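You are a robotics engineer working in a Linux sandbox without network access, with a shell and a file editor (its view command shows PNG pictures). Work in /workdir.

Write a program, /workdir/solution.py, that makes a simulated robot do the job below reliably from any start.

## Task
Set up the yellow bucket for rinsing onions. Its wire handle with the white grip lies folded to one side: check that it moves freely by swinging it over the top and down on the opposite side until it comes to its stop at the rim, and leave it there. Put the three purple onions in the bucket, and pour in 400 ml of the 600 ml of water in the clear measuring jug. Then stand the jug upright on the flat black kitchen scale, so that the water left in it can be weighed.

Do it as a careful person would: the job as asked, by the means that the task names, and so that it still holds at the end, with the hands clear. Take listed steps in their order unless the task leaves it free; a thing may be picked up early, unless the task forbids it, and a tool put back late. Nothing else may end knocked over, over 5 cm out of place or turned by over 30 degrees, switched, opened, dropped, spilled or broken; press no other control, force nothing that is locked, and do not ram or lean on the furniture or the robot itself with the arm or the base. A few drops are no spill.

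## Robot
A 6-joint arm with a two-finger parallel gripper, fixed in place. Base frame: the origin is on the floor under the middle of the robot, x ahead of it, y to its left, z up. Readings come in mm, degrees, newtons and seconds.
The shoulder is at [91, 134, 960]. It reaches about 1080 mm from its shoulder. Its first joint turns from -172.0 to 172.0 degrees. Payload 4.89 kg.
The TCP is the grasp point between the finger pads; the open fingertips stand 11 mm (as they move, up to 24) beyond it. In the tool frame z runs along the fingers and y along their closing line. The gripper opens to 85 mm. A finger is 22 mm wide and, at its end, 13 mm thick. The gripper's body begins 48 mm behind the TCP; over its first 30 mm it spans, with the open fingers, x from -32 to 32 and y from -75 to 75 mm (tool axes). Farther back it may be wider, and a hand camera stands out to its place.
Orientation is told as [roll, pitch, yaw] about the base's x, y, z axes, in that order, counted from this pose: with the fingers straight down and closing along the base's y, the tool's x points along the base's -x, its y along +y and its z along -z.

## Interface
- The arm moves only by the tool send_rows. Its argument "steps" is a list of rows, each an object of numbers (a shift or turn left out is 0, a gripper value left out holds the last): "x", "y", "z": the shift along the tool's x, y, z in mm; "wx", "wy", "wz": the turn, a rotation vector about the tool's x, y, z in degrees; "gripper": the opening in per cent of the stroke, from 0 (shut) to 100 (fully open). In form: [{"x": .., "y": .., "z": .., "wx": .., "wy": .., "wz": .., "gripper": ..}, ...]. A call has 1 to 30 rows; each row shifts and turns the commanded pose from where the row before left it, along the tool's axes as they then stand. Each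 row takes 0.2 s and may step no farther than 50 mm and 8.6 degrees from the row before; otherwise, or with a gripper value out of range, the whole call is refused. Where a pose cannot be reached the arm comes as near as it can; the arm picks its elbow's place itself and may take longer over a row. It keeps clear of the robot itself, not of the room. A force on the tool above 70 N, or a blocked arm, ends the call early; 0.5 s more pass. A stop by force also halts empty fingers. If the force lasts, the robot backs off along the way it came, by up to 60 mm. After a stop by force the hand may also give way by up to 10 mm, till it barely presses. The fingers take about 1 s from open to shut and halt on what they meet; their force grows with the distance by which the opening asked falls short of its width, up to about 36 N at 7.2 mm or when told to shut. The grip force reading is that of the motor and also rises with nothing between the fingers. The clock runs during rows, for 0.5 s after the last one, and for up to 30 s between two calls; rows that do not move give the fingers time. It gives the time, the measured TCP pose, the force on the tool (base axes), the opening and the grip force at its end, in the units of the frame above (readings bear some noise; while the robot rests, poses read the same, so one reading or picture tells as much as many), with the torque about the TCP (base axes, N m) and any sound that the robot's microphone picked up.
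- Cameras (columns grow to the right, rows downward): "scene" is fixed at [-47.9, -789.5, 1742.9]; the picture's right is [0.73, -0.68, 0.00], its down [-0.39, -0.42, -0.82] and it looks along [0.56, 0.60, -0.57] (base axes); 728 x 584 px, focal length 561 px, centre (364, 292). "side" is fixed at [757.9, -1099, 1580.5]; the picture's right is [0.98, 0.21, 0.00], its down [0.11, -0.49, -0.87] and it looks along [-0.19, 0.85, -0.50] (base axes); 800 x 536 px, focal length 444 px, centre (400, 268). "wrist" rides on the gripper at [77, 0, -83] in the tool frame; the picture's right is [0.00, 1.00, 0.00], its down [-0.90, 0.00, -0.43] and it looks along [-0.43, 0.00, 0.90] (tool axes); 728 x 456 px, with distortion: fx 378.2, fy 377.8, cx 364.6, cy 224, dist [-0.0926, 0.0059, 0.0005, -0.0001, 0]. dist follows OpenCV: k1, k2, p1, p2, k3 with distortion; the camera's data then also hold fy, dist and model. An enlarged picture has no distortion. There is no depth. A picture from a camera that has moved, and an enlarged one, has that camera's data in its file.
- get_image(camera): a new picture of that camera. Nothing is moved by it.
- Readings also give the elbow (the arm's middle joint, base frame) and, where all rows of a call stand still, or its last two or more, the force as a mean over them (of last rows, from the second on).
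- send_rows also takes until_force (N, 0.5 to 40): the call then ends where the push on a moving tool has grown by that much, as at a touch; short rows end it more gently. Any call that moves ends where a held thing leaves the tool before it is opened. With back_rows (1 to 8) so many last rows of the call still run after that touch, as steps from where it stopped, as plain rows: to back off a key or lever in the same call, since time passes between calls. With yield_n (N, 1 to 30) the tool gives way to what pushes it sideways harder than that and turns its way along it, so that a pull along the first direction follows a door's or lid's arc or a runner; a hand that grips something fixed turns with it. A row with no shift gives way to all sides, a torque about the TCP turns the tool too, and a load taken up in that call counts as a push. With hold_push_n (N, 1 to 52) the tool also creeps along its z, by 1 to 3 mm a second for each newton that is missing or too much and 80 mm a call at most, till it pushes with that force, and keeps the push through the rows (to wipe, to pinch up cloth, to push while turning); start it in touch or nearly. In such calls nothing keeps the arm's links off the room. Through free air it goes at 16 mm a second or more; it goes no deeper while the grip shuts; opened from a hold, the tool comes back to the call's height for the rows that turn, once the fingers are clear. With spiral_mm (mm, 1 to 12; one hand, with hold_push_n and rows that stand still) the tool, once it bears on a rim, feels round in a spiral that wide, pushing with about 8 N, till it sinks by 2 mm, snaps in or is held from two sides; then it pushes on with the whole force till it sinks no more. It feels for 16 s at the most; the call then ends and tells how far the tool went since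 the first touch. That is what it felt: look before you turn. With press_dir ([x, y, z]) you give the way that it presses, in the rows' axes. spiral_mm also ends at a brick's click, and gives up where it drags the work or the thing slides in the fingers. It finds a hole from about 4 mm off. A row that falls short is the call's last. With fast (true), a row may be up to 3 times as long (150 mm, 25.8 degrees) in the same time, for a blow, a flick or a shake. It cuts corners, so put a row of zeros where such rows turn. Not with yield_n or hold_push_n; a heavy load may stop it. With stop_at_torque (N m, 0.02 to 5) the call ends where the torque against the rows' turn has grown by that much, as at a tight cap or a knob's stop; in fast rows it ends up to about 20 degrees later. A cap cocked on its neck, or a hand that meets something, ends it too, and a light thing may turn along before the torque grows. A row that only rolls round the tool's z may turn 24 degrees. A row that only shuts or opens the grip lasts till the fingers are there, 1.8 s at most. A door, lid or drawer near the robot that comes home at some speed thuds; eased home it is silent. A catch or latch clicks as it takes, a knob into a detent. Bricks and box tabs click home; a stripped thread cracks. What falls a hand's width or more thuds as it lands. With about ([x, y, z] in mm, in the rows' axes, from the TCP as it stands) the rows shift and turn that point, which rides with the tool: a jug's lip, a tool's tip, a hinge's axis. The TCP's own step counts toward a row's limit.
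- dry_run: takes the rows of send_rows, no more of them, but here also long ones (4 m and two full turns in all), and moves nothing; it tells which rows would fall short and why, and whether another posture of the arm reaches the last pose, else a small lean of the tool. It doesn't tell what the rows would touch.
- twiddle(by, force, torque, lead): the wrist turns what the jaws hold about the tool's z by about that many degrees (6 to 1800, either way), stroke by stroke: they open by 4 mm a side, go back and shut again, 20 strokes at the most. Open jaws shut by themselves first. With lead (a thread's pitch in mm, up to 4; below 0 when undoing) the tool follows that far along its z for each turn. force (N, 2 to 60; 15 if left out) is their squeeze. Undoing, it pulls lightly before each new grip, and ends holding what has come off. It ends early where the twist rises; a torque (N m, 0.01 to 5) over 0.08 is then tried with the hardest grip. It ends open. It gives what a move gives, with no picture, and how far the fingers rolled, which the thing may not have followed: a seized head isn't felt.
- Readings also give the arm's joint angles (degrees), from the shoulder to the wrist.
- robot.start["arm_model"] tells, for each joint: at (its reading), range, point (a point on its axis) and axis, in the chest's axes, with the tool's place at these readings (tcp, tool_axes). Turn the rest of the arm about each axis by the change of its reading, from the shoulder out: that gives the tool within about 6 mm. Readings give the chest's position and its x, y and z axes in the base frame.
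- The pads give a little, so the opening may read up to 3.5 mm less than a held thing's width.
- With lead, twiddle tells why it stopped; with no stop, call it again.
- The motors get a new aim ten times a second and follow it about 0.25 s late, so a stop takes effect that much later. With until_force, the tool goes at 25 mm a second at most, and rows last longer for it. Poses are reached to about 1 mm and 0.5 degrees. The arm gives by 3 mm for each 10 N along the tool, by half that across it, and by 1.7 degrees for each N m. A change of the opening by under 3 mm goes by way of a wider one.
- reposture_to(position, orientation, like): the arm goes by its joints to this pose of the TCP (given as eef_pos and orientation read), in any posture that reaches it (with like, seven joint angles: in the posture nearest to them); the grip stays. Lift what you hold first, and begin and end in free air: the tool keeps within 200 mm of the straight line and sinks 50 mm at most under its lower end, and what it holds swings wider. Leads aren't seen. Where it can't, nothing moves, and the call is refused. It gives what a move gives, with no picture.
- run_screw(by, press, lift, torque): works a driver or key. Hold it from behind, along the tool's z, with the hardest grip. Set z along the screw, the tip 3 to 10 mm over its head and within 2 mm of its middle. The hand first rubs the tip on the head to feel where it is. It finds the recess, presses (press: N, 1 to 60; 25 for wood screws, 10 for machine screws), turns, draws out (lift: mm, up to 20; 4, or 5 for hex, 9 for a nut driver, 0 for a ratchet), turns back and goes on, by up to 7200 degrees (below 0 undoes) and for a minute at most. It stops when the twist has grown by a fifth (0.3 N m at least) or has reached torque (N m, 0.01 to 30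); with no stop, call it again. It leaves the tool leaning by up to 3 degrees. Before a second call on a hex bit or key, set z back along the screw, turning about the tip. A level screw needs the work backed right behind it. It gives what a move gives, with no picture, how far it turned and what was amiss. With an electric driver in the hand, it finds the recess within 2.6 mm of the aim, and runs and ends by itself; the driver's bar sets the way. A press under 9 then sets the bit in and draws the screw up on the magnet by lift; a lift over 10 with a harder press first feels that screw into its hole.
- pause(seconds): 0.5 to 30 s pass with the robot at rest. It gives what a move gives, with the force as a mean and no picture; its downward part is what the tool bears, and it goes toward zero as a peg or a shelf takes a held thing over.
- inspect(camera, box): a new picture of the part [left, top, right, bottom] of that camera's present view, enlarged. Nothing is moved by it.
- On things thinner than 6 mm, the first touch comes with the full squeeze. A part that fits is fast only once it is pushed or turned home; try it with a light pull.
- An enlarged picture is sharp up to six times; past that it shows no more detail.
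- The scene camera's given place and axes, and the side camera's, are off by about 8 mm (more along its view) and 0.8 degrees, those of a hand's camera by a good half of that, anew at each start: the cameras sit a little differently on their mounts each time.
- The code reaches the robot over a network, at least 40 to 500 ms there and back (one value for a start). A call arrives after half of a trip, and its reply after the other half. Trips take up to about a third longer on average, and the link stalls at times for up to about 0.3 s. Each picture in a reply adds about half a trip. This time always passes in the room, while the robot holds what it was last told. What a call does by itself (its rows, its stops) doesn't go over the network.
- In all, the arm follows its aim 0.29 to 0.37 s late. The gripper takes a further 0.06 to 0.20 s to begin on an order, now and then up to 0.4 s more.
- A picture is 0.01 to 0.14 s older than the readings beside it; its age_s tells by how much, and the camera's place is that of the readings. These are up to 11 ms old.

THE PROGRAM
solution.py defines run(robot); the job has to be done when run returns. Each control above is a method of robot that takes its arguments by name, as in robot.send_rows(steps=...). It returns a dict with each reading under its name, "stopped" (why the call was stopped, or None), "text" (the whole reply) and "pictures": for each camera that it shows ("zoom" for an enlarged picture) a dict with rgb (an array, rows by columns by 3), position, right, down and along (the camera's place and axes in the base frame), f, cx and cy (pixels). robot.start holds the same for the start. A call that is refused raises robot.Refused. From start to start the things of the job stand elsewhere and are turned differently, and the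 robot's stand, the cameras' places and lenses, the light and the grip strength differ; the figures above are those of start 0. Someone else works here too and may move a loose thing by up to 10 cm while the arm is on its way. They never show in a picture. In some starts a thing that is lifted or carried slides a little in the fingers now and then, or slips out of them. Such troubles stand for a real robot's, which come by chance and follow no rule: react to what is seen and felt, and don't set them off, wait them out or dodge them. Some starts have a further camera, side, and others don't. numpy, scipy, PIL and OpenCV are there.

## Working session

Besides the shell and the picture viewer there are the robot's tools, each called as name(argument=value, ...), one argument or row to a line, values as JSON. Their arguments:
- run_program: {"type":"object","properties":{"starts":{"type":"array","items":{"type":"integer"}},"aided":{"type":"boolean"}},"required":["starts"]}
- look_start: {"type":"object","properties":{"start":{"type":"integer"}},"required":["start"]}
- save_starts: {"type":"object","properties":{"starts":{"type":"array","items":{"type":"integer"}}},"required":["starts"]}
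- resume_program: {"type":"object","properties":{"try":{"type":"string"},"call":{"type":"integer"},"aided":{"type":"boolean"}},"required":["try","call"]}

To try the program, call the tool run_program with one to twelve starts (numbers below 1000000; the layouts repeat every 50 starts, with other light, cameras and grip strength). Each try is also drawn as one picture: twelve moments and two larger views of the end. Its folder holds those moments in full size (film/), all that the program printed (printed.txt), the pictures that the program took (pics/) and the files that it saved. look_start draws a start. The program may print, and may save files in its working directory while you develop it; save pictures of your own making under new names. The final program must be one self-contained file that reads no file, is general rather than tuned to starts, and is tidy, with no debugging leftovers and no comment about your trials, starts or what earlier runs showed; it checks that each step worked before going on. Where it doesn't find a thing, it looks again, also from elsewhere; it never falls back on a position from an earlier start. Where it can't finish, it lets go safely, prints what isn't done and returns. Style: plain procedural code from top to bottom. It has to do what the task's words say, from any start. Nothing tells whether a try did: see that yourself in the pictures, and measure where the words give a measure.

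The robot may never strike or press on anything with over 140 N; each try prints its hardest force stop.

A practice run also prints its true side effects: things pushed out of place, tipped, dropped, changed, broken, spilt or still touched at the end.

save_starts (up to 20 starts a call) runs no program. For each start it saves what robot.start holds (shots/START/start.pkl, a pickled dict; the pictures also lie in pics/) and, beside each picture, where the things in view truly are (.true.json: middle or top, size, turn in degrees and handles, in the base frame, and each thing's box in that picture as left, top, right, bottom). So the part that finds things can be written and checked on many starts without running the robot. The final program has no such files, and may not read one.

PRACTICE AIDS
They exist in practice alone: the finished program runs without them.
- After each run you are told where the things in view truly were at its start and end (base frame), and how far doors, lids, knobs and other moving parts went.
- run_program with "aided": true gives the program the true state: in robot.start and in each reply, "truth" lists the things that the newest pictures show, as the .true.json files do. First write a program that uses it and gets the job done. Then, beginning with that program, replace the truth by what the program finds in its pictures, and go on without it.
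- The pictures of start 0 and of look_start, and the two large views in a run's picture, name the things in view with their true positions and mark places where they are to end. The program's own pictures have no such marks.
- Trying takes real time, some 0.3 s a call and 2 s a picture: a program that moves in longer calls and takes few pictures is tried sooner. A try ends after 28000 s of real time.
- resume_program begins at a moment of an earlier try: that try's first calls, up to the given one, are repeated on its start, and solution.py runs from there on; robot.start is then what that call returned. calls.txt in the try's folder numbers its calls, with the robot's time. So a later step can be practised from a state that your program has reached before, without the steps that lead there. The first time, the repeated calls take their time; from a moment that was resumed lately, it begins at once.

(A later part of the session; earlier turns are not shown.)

```bash
cd /workdir; cat > summ2.py <<'E'
import pickle,json,glob,os,numpy as np
for s in range(50):
    d=pickle.load(open(f'shots/{s}/start.pkl','rb'))
    T={}
    t=json.load(open(f'shots/{s}/pics/000_scene.true.json'))['things']
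    g=lambda n:[o for o in t if o['name']==n]
    b=g('bucket')[0];j=g('measuring jug');sc=g('kitchen scale pan');h=g('bucket handle')
    print(s,len(d['pictures']),'B',b['centre'][:2],b['yaw'],b['size'][2],b['foot_top_z'][0],h[0]['now'] if h else None,'J',j[0]['centre'][:2] if j else None,j[0]['yaw'] if j else None,'S',sc[0]['top'] if sc else None,'O',[tuple(int(v) for v in o['centre'][:2]) for o in g('red onion')])
E
python3 summ2.py
python3 - <<'E'
import cv2,numpy as np
for k in range(2):
    ims=[cv2.resize(cv2.imread(f'/workdir/shots/{s}/pics/000_scene.png'),(546,438)) for s in range(1+k*9,10+k*9)]
    cv2.imwrite(f'/workdir/m{k}.png',np.vstack([np.hstack(ims[i*3:i*3+3]) for i in range(3)]))
E
```

```text
0 3 B [619.0, 173.0] -90.0 265.0 900.0 -93.0 J [583.0, -273.0] 48.0 S [662.0, -600.0, 918.0] O [(769, -133), (775, -32), (851, -309)]
1 3 B [614.0, 297.0] -167.0 265.0 900.0 -93.0 J [645.0, -266.0] 23.0 S [612.0, -500.0, 918.0] O [(490, 51), (692, -97), (913, -40)]
2 3 B [638.0, 203.0] -115.0 265.0 900.0 -93.0 J [571.0, -300.0] 99.0 S [662.0, -500.0, 918.0] O [(529, -136), (745, -86), (845, -186)]
3 3 B [569.0, 236.0] 171.0 265.0 900.0 -93.0 J [629.0, -359.0] -13.0 S [612.0, -550.0, 918.0] O [(567, -171), (653, -12), (770, -146)]
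4 3 B [529.0, 240.0] -104.0 265.0 900.0 -93.0 J [550.0, -340.0] -177.0 S [562.0, -550.0, 918.0] O [(555, -203), (450, -180), (799, -155)]
5 3 B [512.0, 217.0] -91.0 265.0 900.0 -93.0 J [576.0, -311.0] 167.0 S [562.0, -600.0, 918.0] O [(460, -90), (596, -157), (674, -33)]
6 3 B [602.0, 180.0] -170.0 265.0 900.0 -93.0 J [520.0, -281.0] 49.0 S [612.0, -550.0, 918.0] O [(549, -43), (644, -35), (782, -218)]
7 3 B [680.0, 170.0] -180.0 265.0 900.0 -93.0 J [624.0, -269.0] 87.0 S [662.0, -550.0, 918.0] O [(568, -21), (712, -23), (850, -150)]
8 3 B [603.0, 66.0] -89.0 265.0 900.0 -93.0 J [585.0, -319.0] -79.0 S [612.0, -600.0, 918.0] O [(491, -155), (591, -168), (788, -341)]
9 3 B [630.0, 108.0] -27.0 265.0 900.0 -93.0 J [633.0, -379.0] -22.0 S [662.0, -600.0, 918.0] O [(618, -128), (742, -244), (821, -342)]
10 3 B [582.0, 186.0] -99.0 265.0 900.0 -93.0 J [499.0, -304.0] 82.0 S [612.0, -550.0, 918.0] O [(728, -47), (696, -200), (828, -328)]
11 3 B [594.0, 243.0] 12.0 265.0 900.0 -93.0 J [592.0, -342.0] 160.0 S [562.0, -550.0, 918.0] O [(674, -61), (455, -156), (778, -174)]
12 3 B [582.0, 268.0] -63.0 265.0 900.0 -93.0 J [558.0, -240.0] -11.0 S [562.0, -550.0, 918.0] O [(488, -59), (768, -261), (803, -147)]
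13 3 B [550.0, 202.0] 14.0 265.0 900.0 -93.0 J [507.0, -260.0] 32.0 S [562.0, -550.0, 918.0] O [(512, -66), (667, -38), (688, -262)]
14 3 B [621.0, 208.0] -90.0 265.0 900.0 -93.0 J [673.0, -337.0] -155.0 S [612.0, -550.0, 918.0] O [(489, -142), (535, 11), (668, -177)]
15 3 B [581.0, 271.0] -92.0 265.0 900.0 -93.0 J [601.0, -330.0] 33.0 S [562.0, -550.0, 918.0] O [(436, -179), (532, -3), (903, -61)]
16 3 B [588.0, 202.0] -99.0 265.0 900.0 -93.0 J [706.0, -280.0] -82.0 S [612.0, -500.0, 918.0] O [(562, -29), (513, -149), (664, -128)]
17 3 B [711.0, 225.0] -177.0 265.0 900.0 -93.0 J [592.0, -234.0] 25.0 S [662.0, -550.0, 918.0] O [(610, -14), (752, -35), (764, -228)]
18 3 B [634.0, 319.0] 13.0 265.0 900.0 -93.0 J [657.0, -288.0] 83.0 S [612.0, -500.0, 918.0] O [(697, -18), (680, 82), (774, -126)]
19 3 B [561.0, 148.0] -170.0 265.0 900.0 -93.0 J [520.0, -367.0] 76.0 S [612.0, -600.0, 918.0] O [(572, -209), (701, -186), (766, -342)]
20 3 B [600.0, 224.0] -12.0 265.0 900.0 -93.0 J [637.0, -292.0] -113.0 S [612.0, -600.0, 918.0] O [(536, -68), (725, -72), (911, -201)]
21 3 B [581.0, 172.0] 121.0 265.0 900.0 -93.0 J [651.0, -294.0] 80.0 S [612.0, -600.0, 918.0] O [(482, -250), (703, -98), (939, -100)]
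22 3 B [535.0, 260.0] -159.0 265.0 900.0 -93.0 J [632.0, -287.0] -67.0 S [562.0, -500.0, 918.0] O [(428, -173), (542, -85), (895, -4)]
23 3 B [627.0, 269.0] -24.0 265.0 900.0 -93.0 J [633.0, -272.0] -157.0 S [662.0, -500.0, 918.0] O [(608, -123), (644, -4), (842, -123)]
24 3 B [642.0, 252.0] 13.0 265.0 900.0 -93.0 J [734.0, -286.0] -28.0 S [662.0, -500.0, 918.0] O [(637, -4), (655, -138), (829, -114)]
25 3 B [602.0, 185.0] -175.0 265.0 900.0 -93.0 J [533.0, -252.0] 13.0 S [612.0, -500.0, 918.0] O [(562, -32), (709, -126), (839, -107)]
26 3 B [650.0, 214.0] -172.0 265.0 900.0 -93.0 J [652.0, -321.0] -20.0 S [662.0, -550.0, 918.0] O [(535, -162), (761, -12), (838, -287)]
27 3 B [578.0, 135.0] -94.0 265.0 900.0 -93.0 J [661.0, -278.0] -1.0 S [612.0, -550.0, 918.0] O [(509, -86), (662, -160), (798, -140)]
28 3 B [597.0, 181.0] -9.0 265.0 900.0 -93.0 J [615.0, -204.0] 176.0 S [612.0, -500.0, 918.0] O [(512, -42), (901, 17), (781, -267)]
29 3 B [531.0, 158.0] 166.0 265.0 900.0 -93.0 J [577.0, -287.0] 85.0 S [562.0, -550.0, 918.0] O [(429, -243), (497, -137), (725, -321)]
30 3 B [596.0, 278.0] 96.0 265.0 900.0 -93.0 J [519.0, -357.0] -17.0 S [612.0, -550.0, 918.0] O [(490, -29), (638, 54), (761, -325)]
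31 3 B [654.0, 195.0] -86.0 265.0 900.0 -93.0 J [579.0, -301.0] -171.0 S [612.0, -600.0, 918.0] O [(554, -113), (825, -246), (931, -99)]
32 3 B [536.0, 315.0] -113.0 265.0 900.0 -93.0 J [546.0, -239.0] 8.0 S [562.0, -500.0, 918.0] O [(542, -27), (666, -64), (728, -159)]
33 3 B [591.0, 195.0] -21.0 265.0 900.0 -93.0 J [625.0, -365.0] -7.0 S [612.0, -550.0, 918.0] O [(493, -116), (713, -130), (917, -115)]
34 3 B [564.0, 221.0] -5.0 265.0 900.0 -93.0 J [540.0, -236.0] -110.0 S [612.0, -500.0, 918.0] O [(513, 4), (689, -8), (699, -131)]
35 3 B [632.0, 209.0] -103.0 265.0 900.0 -93.0 J [675.0, -240.0] 0.0 S [662.0, -500.0, 918.0] O [(530, -234), (532, -106), (828, -182)]
36 3 B [580.0, 280.0] -68.0 265.0 900.0 -93.0 J [659.0, -230.0] 123.0 S [612.0, -500.0, 918.0] O [(480, -31), (738, -42), (808, -256)]
37 3 B [578.0, 181.0] -65.0 265.0 900.0 -93.0 J [680.0, -301.0] -92.0 S [612.0, -550.0, 918.0] O [(518, -120), (638, -144), (798, -286)]
38 3 B [644.0, 151.0] 95.0 265.0 900.0 -93.0 J [586.0, -238.0] -153.0 S [662.0, -550.0, 918.0] O [(544, -85), (662, -61), (831, -323)]
39 3 B [691.0, 217.0] 159.0 265.0 900.0 -93.0 J [807.0, -286.0] 88.0 S [662.0, -600.0, 918.0] O [(584, -286), (761, -36), (796, -461)]
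40 3 B [574.0, 243.0] 2.0 265.0 900.0 -93.0 J [575.0, -312.0] 2.0 S [612.0, -500.0, 918.0] O [(576, -121), (637, -6), (775, -95)]
41 3 B [639.0, 126.0] 95.0 265.0 900.0 -93.0 J [647.0, -335.0] 51.0 S [662.0, -550.0, 918.0] O [(572, -129), (702, -106), (801, -295)]
42 3 B [575.0, 254.0] -104.0 265.0 900.0 -93.0 J [665.0, -314.0] -95.0 S [562.0, -550.0, 918.0] O [(525, -40), (687, -21), (565, -148)]
43 3 B [537.0, 278.0] -75.0 265.0 900.0 -93.0 J [521.0, -232.0] 179.0 S [562.0, -500.0, 918.0] O [(448, -113), (483, 17), (751, -108)]
44 3 B [651.0, 253.0] -71.0 265.0 900.0 -93.0 J [548.0, -285.0] 88.0 S [662.0, -550.0, 918.0] O [(573, -120), (780, -232), (878, -334)]
45 3 B [619.0, 328.0] 178.0 265.0 900.0 -93.0 J [577.0, -227.0] -47.0 S [612.0, -500.0, 918.0] O [(481, 87), (633, -12), (938, 35)]
46 3 B [669.0, 274.0] -90.0 265.0 900.0 -93.0 J [632.0, -375.0] -11.0 S [612.0, -550.0, 918.0] O [(685, -155), (537, -163), (928, -164)]
47 3 B [624.0, 268.0] 97.0 265.0 900.0 -93.0 J [764.0, -301.0] 91.0 S [662.0, -500.0, 918.0] O [(574, -65), (772, -22), (704, -162)]
48 3 B [600.0, 117.0] 91.0 265.0 900.0 -93.0 J [655.0, -295.0] 39.0 S [662.0, -550.0, 918.0] O [(573, -122), (788, -118), (970, -3)]
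49 3 B [596.0, 184.0] -90.0 265.0 900.0 -93.0 J [556.0, -409.0] -14.0 S [612.0, -600.0, 918.0] O [(592, -111), (719, -118), (796, -352)]
```

View /workdir/m0.png

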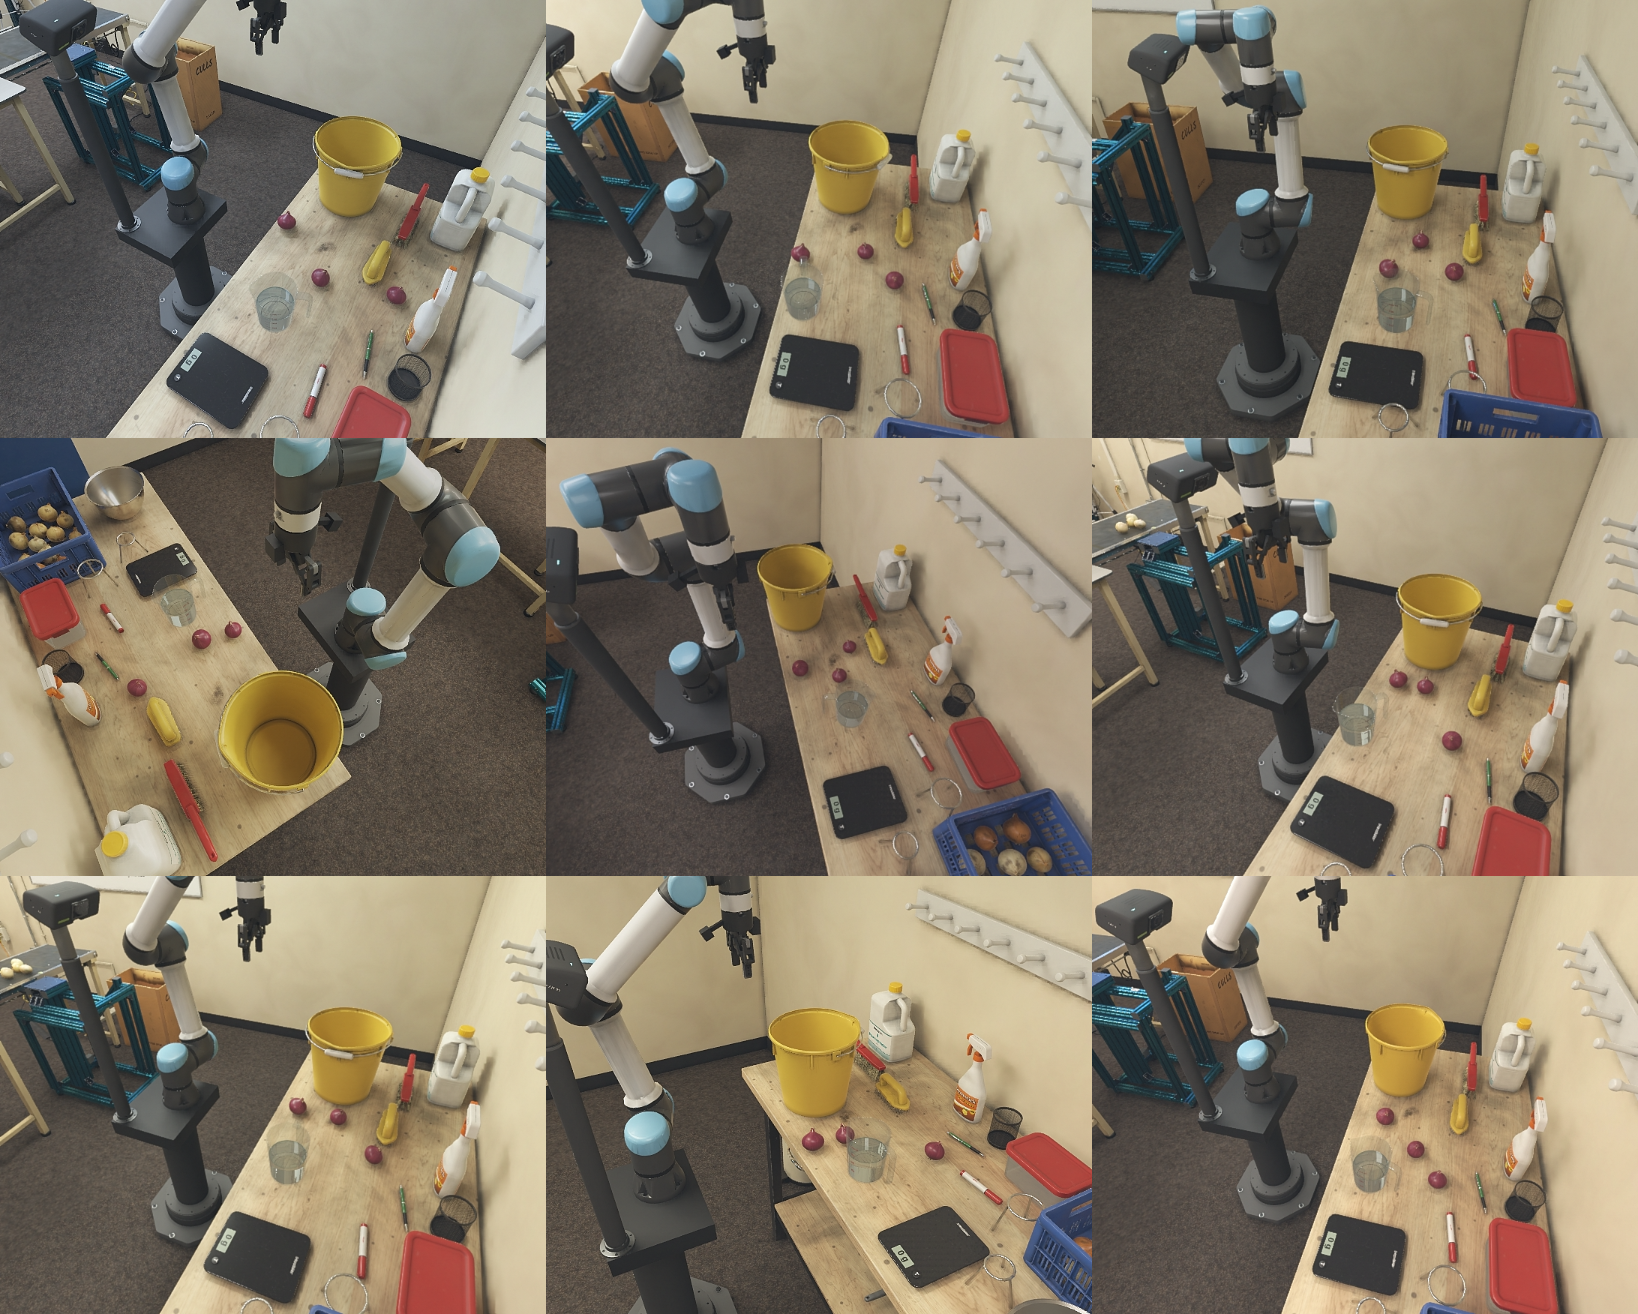

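```bash
mkdir -p /workdir/dev; cd /workdir; cat > dev/core0.py <<'E'
import numpy as np, cv2, pickle
from scipy.spatial.transform import Rotation as Rot
R0=np.diag([-1.,1,-1])
S={}
def unit(v):
    v=np.asarray(v,float); return v/np.linalg.norm(v)
def pose_of(r):
    return np.array(r['eef_pos'],float), Rot.from_euler('xyz',r['orientation'],degrees=True).as_matrix()@R0
def rows_between(p,R,q,Q,step=45,turn=8):
    w=Rot.from_matrix(R.T@Q).as_rotvec()
    n=max(1,int(np.ceil(max(np.linalg.norm(q-p)/step,np.degrees(np.linalg.norm(w))/turn))))
    rows=[]
    for i in range(n):
        Ri=R@Rot.from_rotvec(w*i/n).as_matrix()
        d=Ri.T@(q-p)/n; ww=np.degrees(w/n)
        rows.append(dict(x=d[0],y=d[1],z=d[2],wx=ww[0],wy=ww[1],wz=ww[2]))
    return [{k:float(v) for k,v in r.items()} for r in rows]
def go(robot,q,Q,grip=None,step=45,turn=8,**kw):
    p,R=pose_of(S['r'])
    rows=rows_between(p,R,np.array(q,float),Q,step,turn)
    if grip is not None: rows[0]['gripper']=grip
    for i in range(0,len(rows),30):
        S['r']=robot.send_rows(steps=rows[i:i+30],**kw)
        if S['r']['stopped']: print('STOP',S['r']['stopped']); break
    p,R=pose_of(S['r'])
    print('go',np.round(q),'err',np.round(p-q,1),round(np.degrees(Rot.from_matrix(R.T@Q).magnitude()),2),S['r']['joint angles'],'F',S['r']['wrist_force'],S['r']['wrist_torque'],S['r']['gripper_width'],S['r']['t'])
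    return S['r']
def tool_R(az,tilt):
    # fingers lean by tilt from straight down towards the heading az; camera on the side away from az
    return Rot.from_euler('z',az,degrees=True).as_matrix()@Rot.from_euler('y',-tilt,degrees=True).as_matrix()@R0
CAMP=np.array([77.,0,-83]); CAMA=unit([-0.43,0,0.9027])
def view_pose(target,dist,az,tilt,off=0):
    R=tool_R(az,tilt)
    a=R@Rot.from_euler('y',off,degrees=True).as_matrix()@CAMA
    c=np.array(target,float)-a*dist
    return c-R@CAMP,R
def proj(cam,P):
    d=np.atleast_2d(P)-cam['position']
    z=d@cam['along']; x=d@cam['right']/z; y=d@cam['down']/z
    if 'dist' in cam:
        k1,k2,p1,p2,k3=cam['dist']; r2=x*x+y*y; s=1+k1*r2+k2*r2**2+k3*r2**3
        x,y=x*s+2*p1*x*y+p2*(r2+2*x*x),y*s+p1*(r2+2*y*y)+2*p2*x*y
    return np.stack([cam['cx']+cam['f']*x,cam['cy']+cam.get('fy',cam['f'])*y],1)
def truth(r,name):
    t=r['truth']
    if isinstance(t,dict): t=t['things']
    return [o for o in t if o['name']==name]
E
cat dev/core0.py > solution.py; cat >> solution.py <<'E'
def run(robot):
    S['r']=robot.start
    print(type(robot.start['truth']))
    j=truth(robot.start,'measuring jug')[0]; b=truth(robot.start,'bucket handle')[0]
    J=np.array(j['centre']); H=np.array(b['handles'][0])
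    def shot(tgt,size):
        r=robot.get_image(camera='wrist'); c=r['pictures']['wrist']
        u,v=proj(c,tgt)[0]
        r2=robot.inspect(camera='wrist',box=[int(max(0,u-size)),int(max(0,v-size*.75)),int(min(728,u+size)),int(min(456,v+size*.75))])
        print({k:(v.shape if k=='rgb' else v) for k,v in r2['pictures']['zoom'].items()})
    r=go(robot,*view_pose(J+[0,0,30],300,0,-25,12))
    print(r['text'],list(r['pictures']))
    shot(J,170)
    go(robot,*view_pose(J,330,-42,25,12)); shot(J,150)
    go(robot,*view_pose(J+[0,0,0],400,-42,-10,12))
    go(robot,[500,0,1400],tool_R(0,0))
    go(robot,*view_pose(H,300,0,-25,12)); shot(H,110)
    go(robot,*view_pose(H,250,0,-55,12)); shot(H,110)
    go(robot,*view_pose(H,300,70,10,12)); shot(H,110)
    for cam,P in (('side',H),('scene',H),('side',J),('scene',J)):
        u,v=proj(robot.start['pictures'][cam],P)[0]
        robot.inspect(camera=cam,box=[int(u-60),int(v-50),int(u+60),int(v+50)])
    for s in (0.5,0.5,1,1,2,2,5,5,10,10):
        r=robot.pause(seconds=s); print(s,r['wrist_force'],r['wrist_torque'],r['t'])
    print(r['text'])
E
```

```text
(no output)
```

run_program(
  starts=[0],
  aided=true,
)

```text
start 0: the program ran to its end; ended at 75 s after 31 calls; force stops 0; side effects: none; picture: runs/004_start0/film.png
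truly, at the start (base frame, mm): bucket handle middle [752.0, 172.0, 1138.0], turned to -93.0 degrees (shut 93.0, open -93.0); red onion middle [769.0, -133.0, 932.0], turned -38.0 degrees; bucket middle [619.0, 173.0, 1032.0], turned -90.0 degrees; red onion middle [775.0, -32.0, 931.0], turned 8.0 degrees; red onion middle [851.0, -309.0, 926.0], turned 114.0 degrees; measuring jug middle [583.0, -273.0, 972.0], turned 48.0 degrees; kitchen scale pan top [662.0, -600.0, 918.0], turned -90.0 degrees
truly, at the end (base frame, mm): bucket handle middle [752.0, 172.0, 1138.0], turned to -93.0 degrees (shut 93.0, open -93.0); red onion middle [769.0, -133.0, 932.0], turned -38.0 degrees; bucket middle [619.0, 173.0, 1032.0], turned -90.0 degrees; red onion middle [775.0, -32.0, 931.0], turned 8.0 degrees; red onion middle [851.0, -309.0, 926.0], turned 114.0 degrees; measuring jug middle [583.0, -273.0, 972.0], turned 48.0 degrees; kitchen scale pan top [662.0, -600.0, 918.0], turned -90.0 degrees
truly, parts that move: bucket handle turns from 93 (shut) to -93 (open) degrees: -93 at the start, -93 to -93 on the way, -93 at the end; spray bottle trigger turns from 0 (shut) to 20 (open) degrees: -0 at the start, -0 to -0 on the way, -0 at the end
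down': array([ 0.4823, -0.4246,  0.7662]), 'along': array([ 0.5686, -0.5136, -0.6426]), 'f': 732.4, 'cx': 363.0, 'cy': 386.3, 'age_s': 0.032, 'rgb': (453, 728, 3)}
go [ 611. -298. 1276.] err [0.8 0.5 0.6] 0.45 [-40.7, 31.5, 0.0, 26.2, 48.1, 89.9, 1.0] F [-0.5, -0.2, -0.8] [-0.01, 0.04, -0.01] 84.8 11.4
go [ 500    0 1400] err [0.9 0.2 0.8] 0.3 [-17.8, 3.7, 0.0, 44.9, 48.3, 89.9, -17.7] F [0.0, -0.1, 0.0] [0.0, -0.01, 0.0] 84.8 14.4
go [ 860.  172. 1323.] err [-251.  -119.9   54.1] 17.7 [-8.2, 33.1, 0.0, 3.8, 29.7, 91.1, -8.0] F [0.4, -0.2, -0.1] [-0.02, -0.01, -0.01] 84.8 16.5
{'position': array([ 543.2,   52.6, 1467.7]), 'right': array([ 5.e-04,  1.e+00, -1.e-04]), 'down': array([ 9.507e-01, -4.000e-04,  3.102e-01]), 'along': array([ 3.102e-01, -1.000e-04, -9.507e-01]), 'f': 969.1, 'cx': 49.9, 'cy': -56.5, 'age_s': 0.04, 'rgb': (453, 728, 3)}
go [ 907.  172. 1213.] err [-296.8 -119.   160.8] 47.4 [-8.1, 32.4, 0.0, 5.7, 30.6, 91.0, -7.9] F [0.9, 0.2, -1.5] [-0.02, 0.01, -0.02] 84.8 19.4
{'position': array([ 544.7,   53.5, 1465.8]), 'right': array([3.e-04, 1.e+00, 3.e-04]), 'down': array([ 9.516e-01, -4.000e-04,  3.072e-01]), 'along': array([ 3.072e-01,  2.000e-04, -9.516e-01]), 'f': 968.0, 'cx': 50.0, 'cy': -58.9, 'age_s': 0.047, 'rgb': (453, 728, 3)}
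go [ 755.  145. 1344.] err [-103.3  -65.    19.2] 50.45 [-5.7, 36.7, 0.0, 1.1, 34.7, 89.1, -26.6] F [-0.1, -0.7, -0.2] [0.02, 0.0, 0.0] 84.8 22.9
{'position': array([ 584.1,   50.8, 1448.5]), 'right': array([-0.3562,  0.9336,  0.0396]), 'down': array([0.8651, 0.3134, 0.3918]), 'along': array([ 0.3534,  0.1738, -0.9192]), 'f': 1008.1, 'cx': 262.7, 'cy': 27.0, 'age_s': 0.023, 'rgb': (453, 728, 3)}
0.5 [0.3, 0.0, -0.7] [0.0, -0.01, 0.02] 28.9
0.5 [0.6, 0.0, 0.8] [-0.01, 0.0, -0.03] 30.4
1 [-0.6, 1.1, 1.2] [0.03, 0.0, 0.01] 32.4
1 [-0.2, 0.3, 0.7] [0.02, -0.04, 0.03] 34.4
2 [0.0, 0.0, -0.5] [0.02, 0.03, -0.03] 37.4
2 [-0.3, 0.0, -0.4] [-0.02, 0.0, 0.0] 40.4
5 [1.1, -0.5, 0.0] [0.04, -0.01, -0.02] 46.5
5 [0.5, -0.4, -0.7] [0.01, 0.01, -0.03] 52.5
10 [-0.5, 0.4, -0.3] [0.05, 0.01, 0.01] 63.6
10 [1.0, 0.1, 0.0] [0.02, -0.01, 0.01] 74.6
t: 74.6
eef_pos: [651.6, 79.4, 1363.2]
orientation: [2.3, 2.4, 20.9]
wrist_force: [1.0, 0.1, 0.0]
mean force: [-0.06, 0.0, -0.02]
wrist_torque: [0.02, -0.01, 0.01]
gripper_width: 84.8
gripper_force: 0.1
joint angles: [-5.7, 36.7, 0.0, 1.1, 34.7, 89.1, -26.6]
elbow: [311.5, -18.8, 1301.8]
chest position: [0.1, 0.1, 960.1]
chest axes: [[1.0, 0.0, 0.0], [0.0, 1.0, 0.0], [0.0, 0.0, 1.0]]
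```

```bash
cd /workdir/runs/004_start0; ls . pics; head -c 2500 printed.txt; grep -a "mean" printed.txt; cat calls.txt | head -20
```

```text
.:
calls.txt
film
film.png
pics
printed.txt
solution.py

pics:
000_scene.json
000_scene.png
000_side.json
000_side.png
000_wrist.json
000_wrist.png
002_wrist.json
002_wrist.png
003_zoom.json
003_zoom.png
006_wrist.json
006_wrist.png
007_zoom.json
007_zoom.png
012_wrist.json
012_wrist.png
013_zoom.json
013_zoom.png
015_wrist.json
015_wrist.png
017_zoom.json
017_zoom.png
019_wrist.json
019_wrist.png
020_zoom.json
020_zoom.png
021_zoom.json
021_zoom.png
022_zoom.json
022_zoom.png
024_zoom.json
024_zoom.png
025_zoom.json
025_zoom.png
<class 'list'>
go [ 678. -273. 1188.] err [-4.4  3.7  0.1] 0.91 [-30.8, 50.9, 0.0, 5.4, 35.3, 102.1, -28.5] F [-0.3, 0.7, 0.3] [0.01, 0.0, -0.03] 84.8 3.3
t: 3.3
eef_pos: [673.3, -269.3, 1188.3]
orientation: [0.0, 24.1, -0.1]
wrist_force: [-0.3, 0.7, 0.3]
wrist_torque: [0.01, 0.0, -0.03]
gripper_width: 84.8
gripper_force: 0.0
joint angles: [-30.8, 50.9, 0.0, 5.4, 35.3, 102.1, -28.5]
elbow: [347.7, -162.7, 1229.2]
out of reach, approached as far as the arm can: row 11 (row 11: joint 3 at its end (1 is at the shoulder); short by 8.0 mm and 1.0 degrees)
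joints allow a turn about the tool's z of: [200.0, -140.0]
chest position: [0.1, 0.1, 960.1]
chest axes: [[1.0, -0.0001, 0.0], [0.0001, 1.0, 0.0], [0.0, 0.0, 1.0]] []
{'position': array([ 636.5, -268.5, 1294.5]), 'right': array([ 3.e-04,  1.e+00, -5.e-04]), 'down': array([ 9.997e-01, -3.000e-04,  2.260e-02]), 'along': array([ 2.260e-02, -4.000e-04, -9.997e-01]), 'f': 642.3, 'cx': 374.2, 'cy': 356.0, 'age_s': 0.041, 'rgb': (453, 728, 3)}
go [ 508. -206. 1188.] err [-1.3  0.9  3.3] 0.49 [-39.9, -14.8, 0.0, 105.0, 114.8, 91.1, 1.7] F [0.3, 0.3, 1.2] [0.03, 0.01, 0.01] 84.8 7.7
{'position': array([ 429.4, -134.8, 1233.8]), 'right': array([ 0.6663,  0.7456, -0.0062]), 'down': array([ 0.4823, -0.4246,  0.7662]), 'along': array([ 0.5686, -0.5136, -0.6426]), 'f': 732.4, 'cx': 363.0, 'cy': 386.3, 'age_s': 0.032, 'rgb': (453, 728, 3)}
go [ 611. -298. 1276.] err [0.8 0.5 0.6] 0.45 [-40.7, 31.5, 0.0, 26.2, 48.1, 89.9, 1.0] F [-0.5, -0.2, -0.8] [-0.01, 0.04, -0.01] 84.8 11.4
go [ 500    0 1400] err [0.9 0.2 0.8] 0.3 [-17.8, 3.7, 0.0, 44.9, 48.3, 89.9, -17.7] F [0.0, -0.1, 0.0] [0.0, -0.01, 0.0] 84.8 14.4
go [ 860.  172. 1323.] err [-251.  -119.9   54.1] 17.7 [-8.2, 33.1, 0.0, 3.8, 29.7, 91.1, -8.0] F [0.4, -0.2, -0.1] [-0.02, -0.01, -0.01] 84.8 16.5
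{'position': array([ 543.2,   52.6, 1467.7]), 'right': array([ 5.e-04,  1.e+00, -1.e-04]), 'down': array([ 9.507e-01, -4.000e-04,  3.102e-01]), 'along': array([ 3.102e-01, -1.000e-04, -9.507e-01]), 'f': 969.1, 'cx': 49.9, 'cy': -56.5, 'age_s': 0.04, 'rgb': (453, 728, 3)}
go [ 907.  172. 1213.] err [-296.8 -119.   160.8] 47.4 [-8.1, 32.4, 0.0, 5.7, 30.6, 91.0, -7.9] F [0.9, 0.2, -1.5] [-0.02, 0.01, -0.02] 84.8 19.4
{'position': array([ 544.7,   53.5, 1465.8]), 'right': array([3.e-04, 1.e+00, 3.e-04]), 'down': array([ 9.516e-01, -4.000e-04,  3.072e-01]), 'along': array([ 3.072e-01,  2.000e-04, -9.516e-01]), 'f': 968.0, 'cx': 50.0, 'cy': -58.9, 'age_s': 0.047, 'rgb': (453, 728, 3)mean force: [-0.06, 0.0, -0.02]
1 3.3 s send_rows
2 3.9 s get_image
3 4.6 s inspect
4 7.7 s send_rows
5 8.3 s get_image
6 9.0 s inspect
7 11.4 s send_rows
8 14.4 s send_rows
9 16.5 s send_rows
10 17.0 s get_image
11 17.7 s inspect
12 19.4 s send_rows
13 19.9 s get_image
14 20.6 s inspect
15 22.9 s send_rows
16 23.4 s get_image
17 24.1 s inspect
18 24.9 s inspect
19 25.7 s inspect
20 26.4 s inspect
```

```bash
cd /workdir; cat > mont.py <<'E'
import sys,cv2,numpy as np
def mont(files,out,cols=2,w=728):
    ims=[]
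    for f in files:
        im=cv2.imread(f) if isinstance(f,str) else f
        ims.append(cv2.resize(im,(w,int(im.shape[0]*w/im.shape[1])),interpolation=cv2.INTER_AREA))
    rows=[]
    for i in range(0,len(ims),cols):
        r=ims[i:i+cols]; h=max(a.shape[0] for a in r)
        r=[cv2.copyMakeBorder(a,0,h-a.shape[0],0,0,0) for a in r]
        while len(r)<cols: r.append(np.zeros_like(r[0]))
        rows.append(np.hstack(r))
    cv2.imwrite(out,np.vstack(rows))
if __name__=='__main__':
    mont(sys.argv[3:],'/workdir/m.png',int(sys.argv[1]),int(sys.argv[2]))
E
cd runs/004_start0/pics; python3 /workdir/mont.py 2 728 003_zoom.png 007_zoom.png 021_zoom.png 022_zoom.png 024_zoom.png 025_zoom.png
```

```text
(no output)
```

View /workdir/m.png

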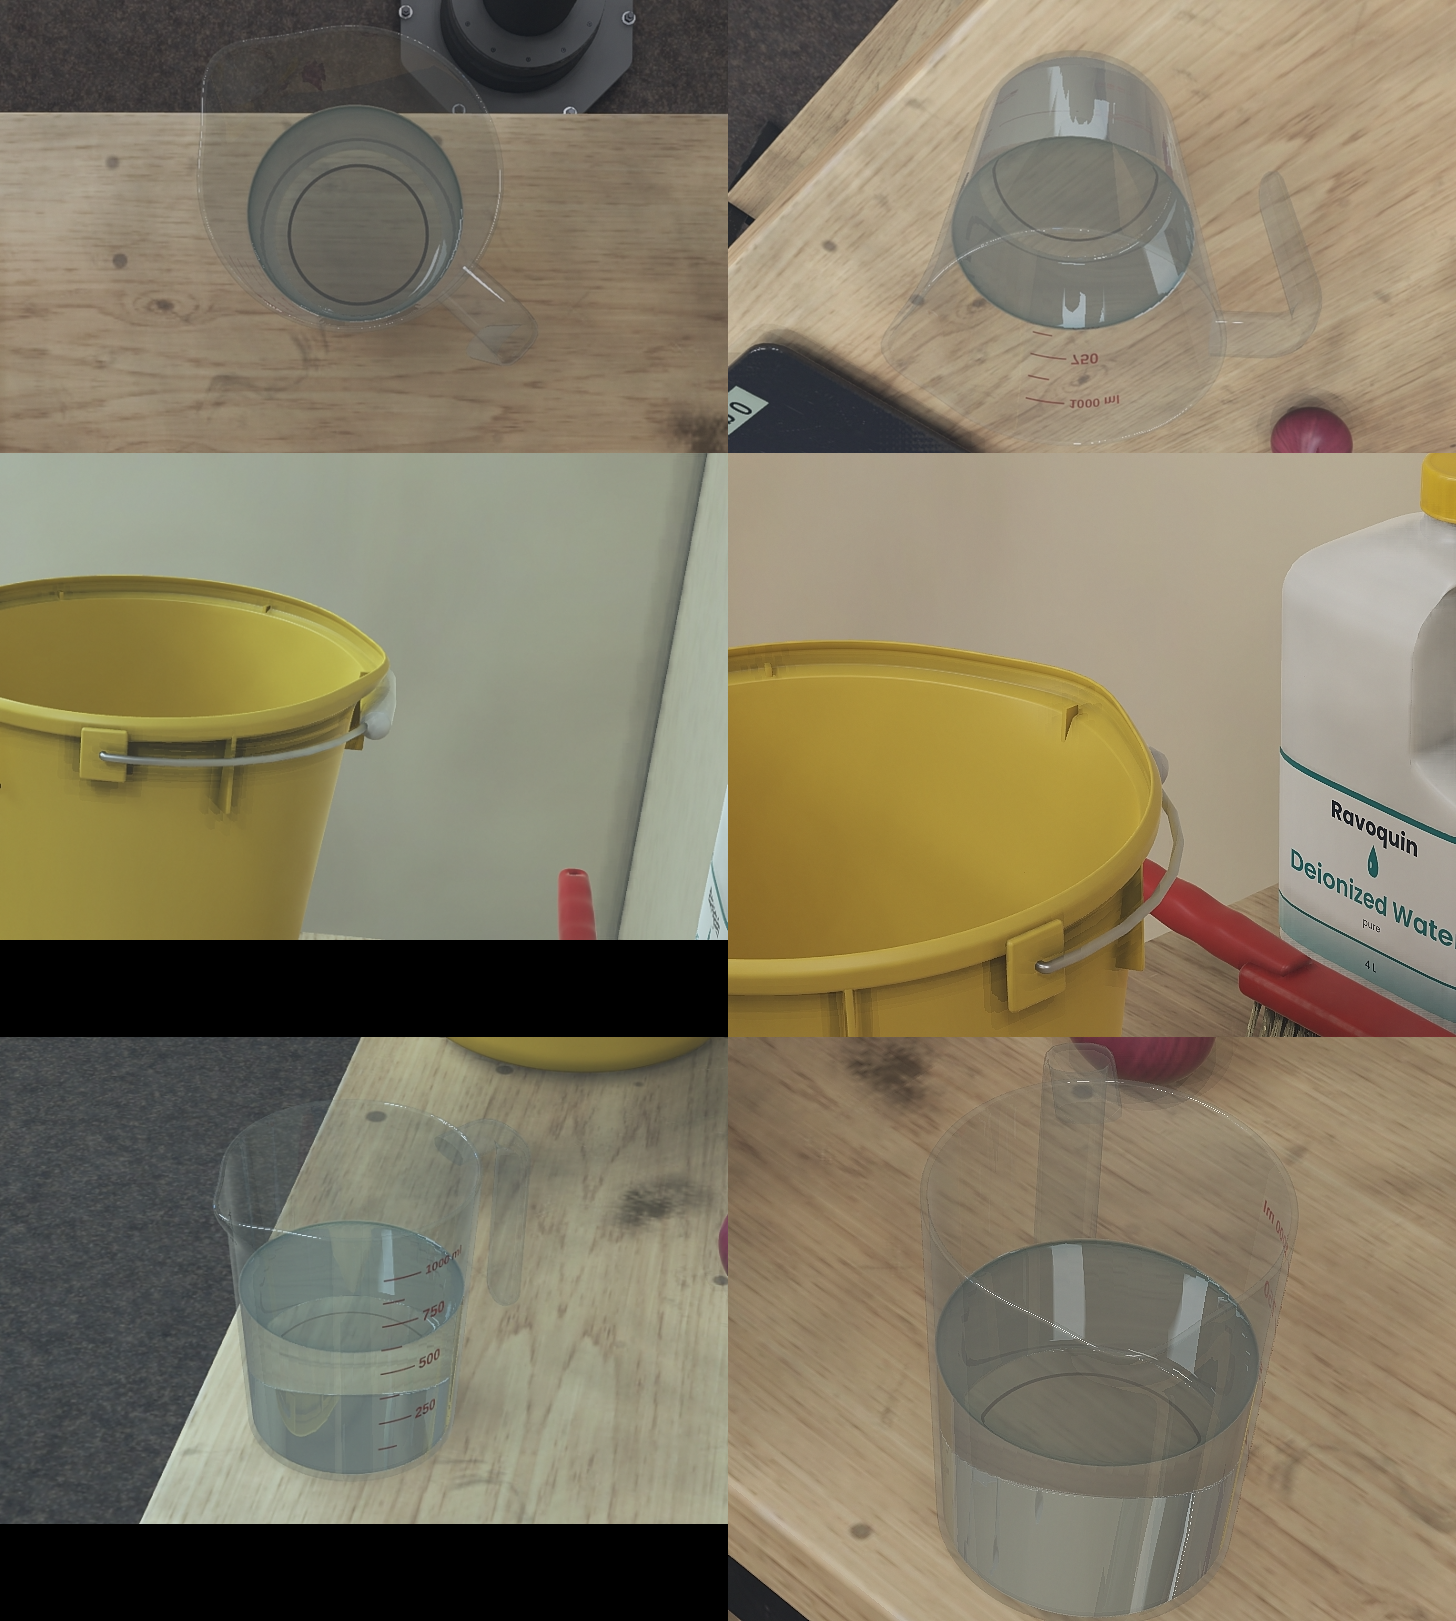

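```bash
cd /workdir; cat > dev/kin.py <<'E'
# ---- arm geometry
BASE=np.array([60.,0,960]); UPPER,FORE,SIDE,LINK,HAND=425.,392.,134.,100.,242.1
LIM=np.array([[-170,170],[-95,112],[2,164],[-66,273],[-170,170],[-175,175.]])
def rz(a):
    c,s=np.cos(np.radians(a)),np.sin(np.radians(a)); return np.array([[c,-s,0],[s,c,0],[0,0,1]])
def ry(a):
    c,s=np.cos(np.radians(a)),np.sin(np.radians(a)); return np.array([[c,0,s],[0,1,0],[-s,0,c]])
def rx(a):
    c,s=np.cos(np.radians(a)),np.sin(np.radians(a)); return np.array([[1,0,0],[0,c,-s],[0,s,c]])
def fk(q):
    A=rz(q[0]); sh=BASE+A@[0,138,0]
    el0=sh+A@ry(q[1])@[0,0,UPPER]; el=el0+A@[0,-131,0]
    w1=el+A@ry(q[1]+q[2])@[0,0,FORE]; w2=w1+A@[0,127,0]
    B=A@ry(q[1]+q[2]-q[3]); w3=w2+B@[LINK,0,0]
    R=B@rx(90-q[4])@rz(-q[5])@R0
    return w3+R[:,2]*HAND,R,[sh,el0,el,w1,w2,w3]
def ik(p,R,flip=1):
    w=p-R[:,2]*HAND-BASE
    r=np.hypot(w[0],w[1])
    if r<SIDE+1: return None
    q1=np.degrees(np.arctan2(w[1],w[0])-np.arcsin(SIDE/r))
    A=rz(q1); w=A.T@w; M=A.T@R@R0
    z=M[:,2]
    b=np.degrees(np.arctan2(-z[1],flip*np.hypot(z[0],z[2])))
    th=np.degrees(np.arctan2(flip*z[0],flip*z[2]))
    N=(ry(th)@rx(b)).T@M
    q6=-np.degrees(np.arctan2(N[1,0],N[0,0]))
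    v=w-ry(th)@[LINK,0,0]
    d2=v[0]**2+v[2]**2
    c=(d2-UPPER**2-FORE**2)/(2*UPPER*FORE)
    if abs(c)>1: return None
    q3=np.arccos(c)
    q2=np.degrees(np.arctan2(v[0],v[2])-np.arctan2(FORE*np.sin(q3),UPPER+FORE*c)); q3=np.degrees(q3)
    q4=(q2+q3-th+76.5)%360-76.5
    q5=(90-b+180)%360-180
    return np.array([q1,q2,q3,q4,q5,q6])
def ok(q,m=4):
    return q is not None and np.all(q>LIM[:,0]+m) and np.all(q<LIM[:,1]-m)
E
cat dev/core0.py dev/kin.py > dev/lib.py; cd dev; python3 - <<'E'
from lib import *
np.set_printoptions(precision=1,suppress=True)
for q,p,o in (([-13.17,-11.66,58.6,46.94,90,-13.18],[383.1,62.1,1401.8],[0,0,0]),([-30.8, 50.9, 5.4, 35.3, 102.1, -28.5],[673.3, -269.3, 1188.3],[0,24.1,-.1]),([-5.7, 36.7, 1.1, 34.7, 89.1, -26.6],[651.6, 79.4, 1363.2],[2.3, 2.4, 20.9])):
    P,R,L=fk(q); p,Q=pose_of({'eef_pos':p,'orientation':o})
    print(P-p,np.degrees(Rot.from_matrix(R.T@Q).as_rotvec()),ik(p,Q),ik(P,R),L[2])
    q2=ik(P-[50,0,100],R,-1)
    if q2 is not None: print(q2,fk(q2)[0]-P,np.abs(fk(q2)[1]-R).max())
E
```

```text
[ 0.  -0.1 -0. ] [0. 0. 0.] [-13.2 -11.7  58.6  46.9  90.  -13.2] [-13.2 -11.7  58.6  46.9  90.  -13.2] [ -22.    26.4 1376.2]
[-15.8  -1.7  67.7 246.1 -90.  164.2] [ -50.   -0. -100.] 5.638393398010866e-16
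[0.1 0.6 0.4] [-0.1  0.   0. ] [-30.9  50.9   5.4  35.3 102.1 -28.5] [-30.8  50.9   5.4  35.3 102.1 -28.5] [ 346.9 -162.9 1228. ]
[0.2 0.  0.2] [-0.1  0.   0. ] [ -5.7  36.5   1.6  34.9  89.  -26.6] [ -5.7  36.7   1.1  34.7  89.1 -26.6] [ 313.4  -18.3 1300.8]
```

```bash
cd /workdir; cat > dev/mv.py <<'E'
def joints(r):
    a=r['joint angles']; return np.array([a[0],a[1],a[3],a[4],a[5],a[6]],float)
def row(p,R,q,Q):
    d=R.T@(q-p); w=np.degrees(Rot.from_matrix(R.T@Q).as_rotvec())
    return dict(zip(('x','y','z','wx','wy','wz'),map(float,(*d,*w))))
def start(robot):
    S['r']=robot.start; S['cmd']=pose_of(robot.start)
def follow(robot,poses,grip=None,quiet=False,**kw):
    rows=[]; p,R=S['cmd']
    for i,x in enumerate(poses):
        rows.append(row(p,R,x[0],x[1])); p,R=x[0],x[1]
        if len(x)>2: rows[-1]['gripper']=float(x[2])
    if grip is not None: rows[0]['gripper']=float(grip)
    for i in range(0,len(rows),30):
        r=S['r']=robot.send_rows(steps=rows[i:i+30],**kw)
        S['cmd']=poses[min(len(rows),i+30)-1][:2]
        if r['stopped'] or 'out of reach' in r['text']:
            print('STOP',r['text']); S['cmd']=pose_of(r); break
    a,A=pose_of(r)
    if not quiet: print('go',np.round(p),'err',np.round(a-p,1),round(np.degrees(Rot.from_matrix(R.T@A).magnitude()),2),joints(r),'F',r['wrist_force'],r['wrist_torque'],r['gripper_width'],r['t'],r.get('sound',''))
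    return r
def line(p,R,q,Q,step=45,turn=8):
    w=Rot.from_matrix(R.T@Q).as_rotvec(); q=np.array(q,float)
    n=max(1,int(np.ceil(max(np.linalg.norm(q-p)/step,np.degrees(np.linalg.norm(w))/turn))))
    return [(p+(q-p)*i/n,R@Rot.from_rotvec(w*i/n).as_matrix()) for i in range(1,n+1)]
def go(robot,q,Q=None,grip=None,step=45,turn=8,rest=0,**kw):
    if Q is None: Q=S['cmd'][1]
    L=line(*S['cmd'],q,Q,step,turn)
    return follow(robot,L+[L[-1]]*rest,grip,**kw)
def goj(robot,q,Q,grip=None,rest=2,step=45,turn=8):
    a=joints(S['r']); b=ik(np.array(q,float),Q,1 if a[4]>0 else -1)
    if not ok(b): print('unreachable',np.round(q),b); return None
    for n in range(1,200):
        L=[fk(a+(b-a)*i/n)[:2] for i in range(1,n+1)]
        M=[S['cmd']]+L
        if all(np.linalg.norm(u[0]-v[0])<step and np.degrees(Rot.from_matrix(u[1].T@v[1]).magnitude())<turn for u,v in zip(M,L)): break
    return follow(robot,L+[L[-1]]*rest,grip)
def zoom(robot,tgt,size,full=True):
    c=robot.get_image(camera='wrist')['pictures']['wrist']
    u,v=proj(c,tgt)[0]
    robot.inspect(camera='wrist',box=[int(max(0,u-size)),int(max(0,v-size*.63)),int(min(728,u+size)),int(min(456,v+size*.63))])
E
cat dev/core0.py dev/kin.py dev/mv.py > dev/lib.py
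cat dev/lib.py > solution.py; cat >> solution.py <<'E'
def run(robot):
    start(robot)
    j=truth(robot.start,'measuring jug')[0]; b=truth(robot.start,'bucket handle')[0]
    J=np.array(j['centre']); H=np.array(b['handles'][0]); B=np.array(b['pivot'])
    T=[650,-170,900]
    for az,tilt,d in ((0,-10,520),(-80,-10,500),(-150,-20,480),(70,-15,500),(0,15,520)):
        if goj(robot,*view_pose(T,d,az,tilt,8)): robot.get_image(camera='wrist')
    goj(robot,[450,0,1350],tool_R(0,0))
    ha=np.degrees(np.arctan2(*(B-H)[1::-1]))
    print('ha',ha)
    for az,tilt,d in ((ha,-20,230),(ha,10,230),(ha,45,230),(ha+50,30,260),(ha-50,30,260)):
        if goj(robot,*view_pose(H,d,az,tilt,12)): zoom(robot,H,150)
    goj(robot,[450,0,1350],tool_R(0,0))
    for az,tilt,d in ((0,-5,330),(60,-10,330),(-60,-10,330)):
        if goj(robot,*view_pose(B,d,az,tilt,10)): robot.get_image(camera='wrist')
    goj(robot,[450,-100,1350],tool_R(0,0))
    ja=j['yaw']
    for az,tilt,d in ((ja-90,-20,330),(ja-90,15,300),(ja-90,40,300),(ja-45,30,300),(ja-180,30,300),(ja-135,30,300)):
        if goj(robot,*view_pose(J,d,az,tilt,12)): zoom(robot,J,170)
    for s in (0.5,0.5,0.5,1,1,1,2,2,2,5,5,5,10,10):
        r=robot.pause(seconds=s); print(s,r['mean force'],r['t'])
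E
```

```text
(no output)
```

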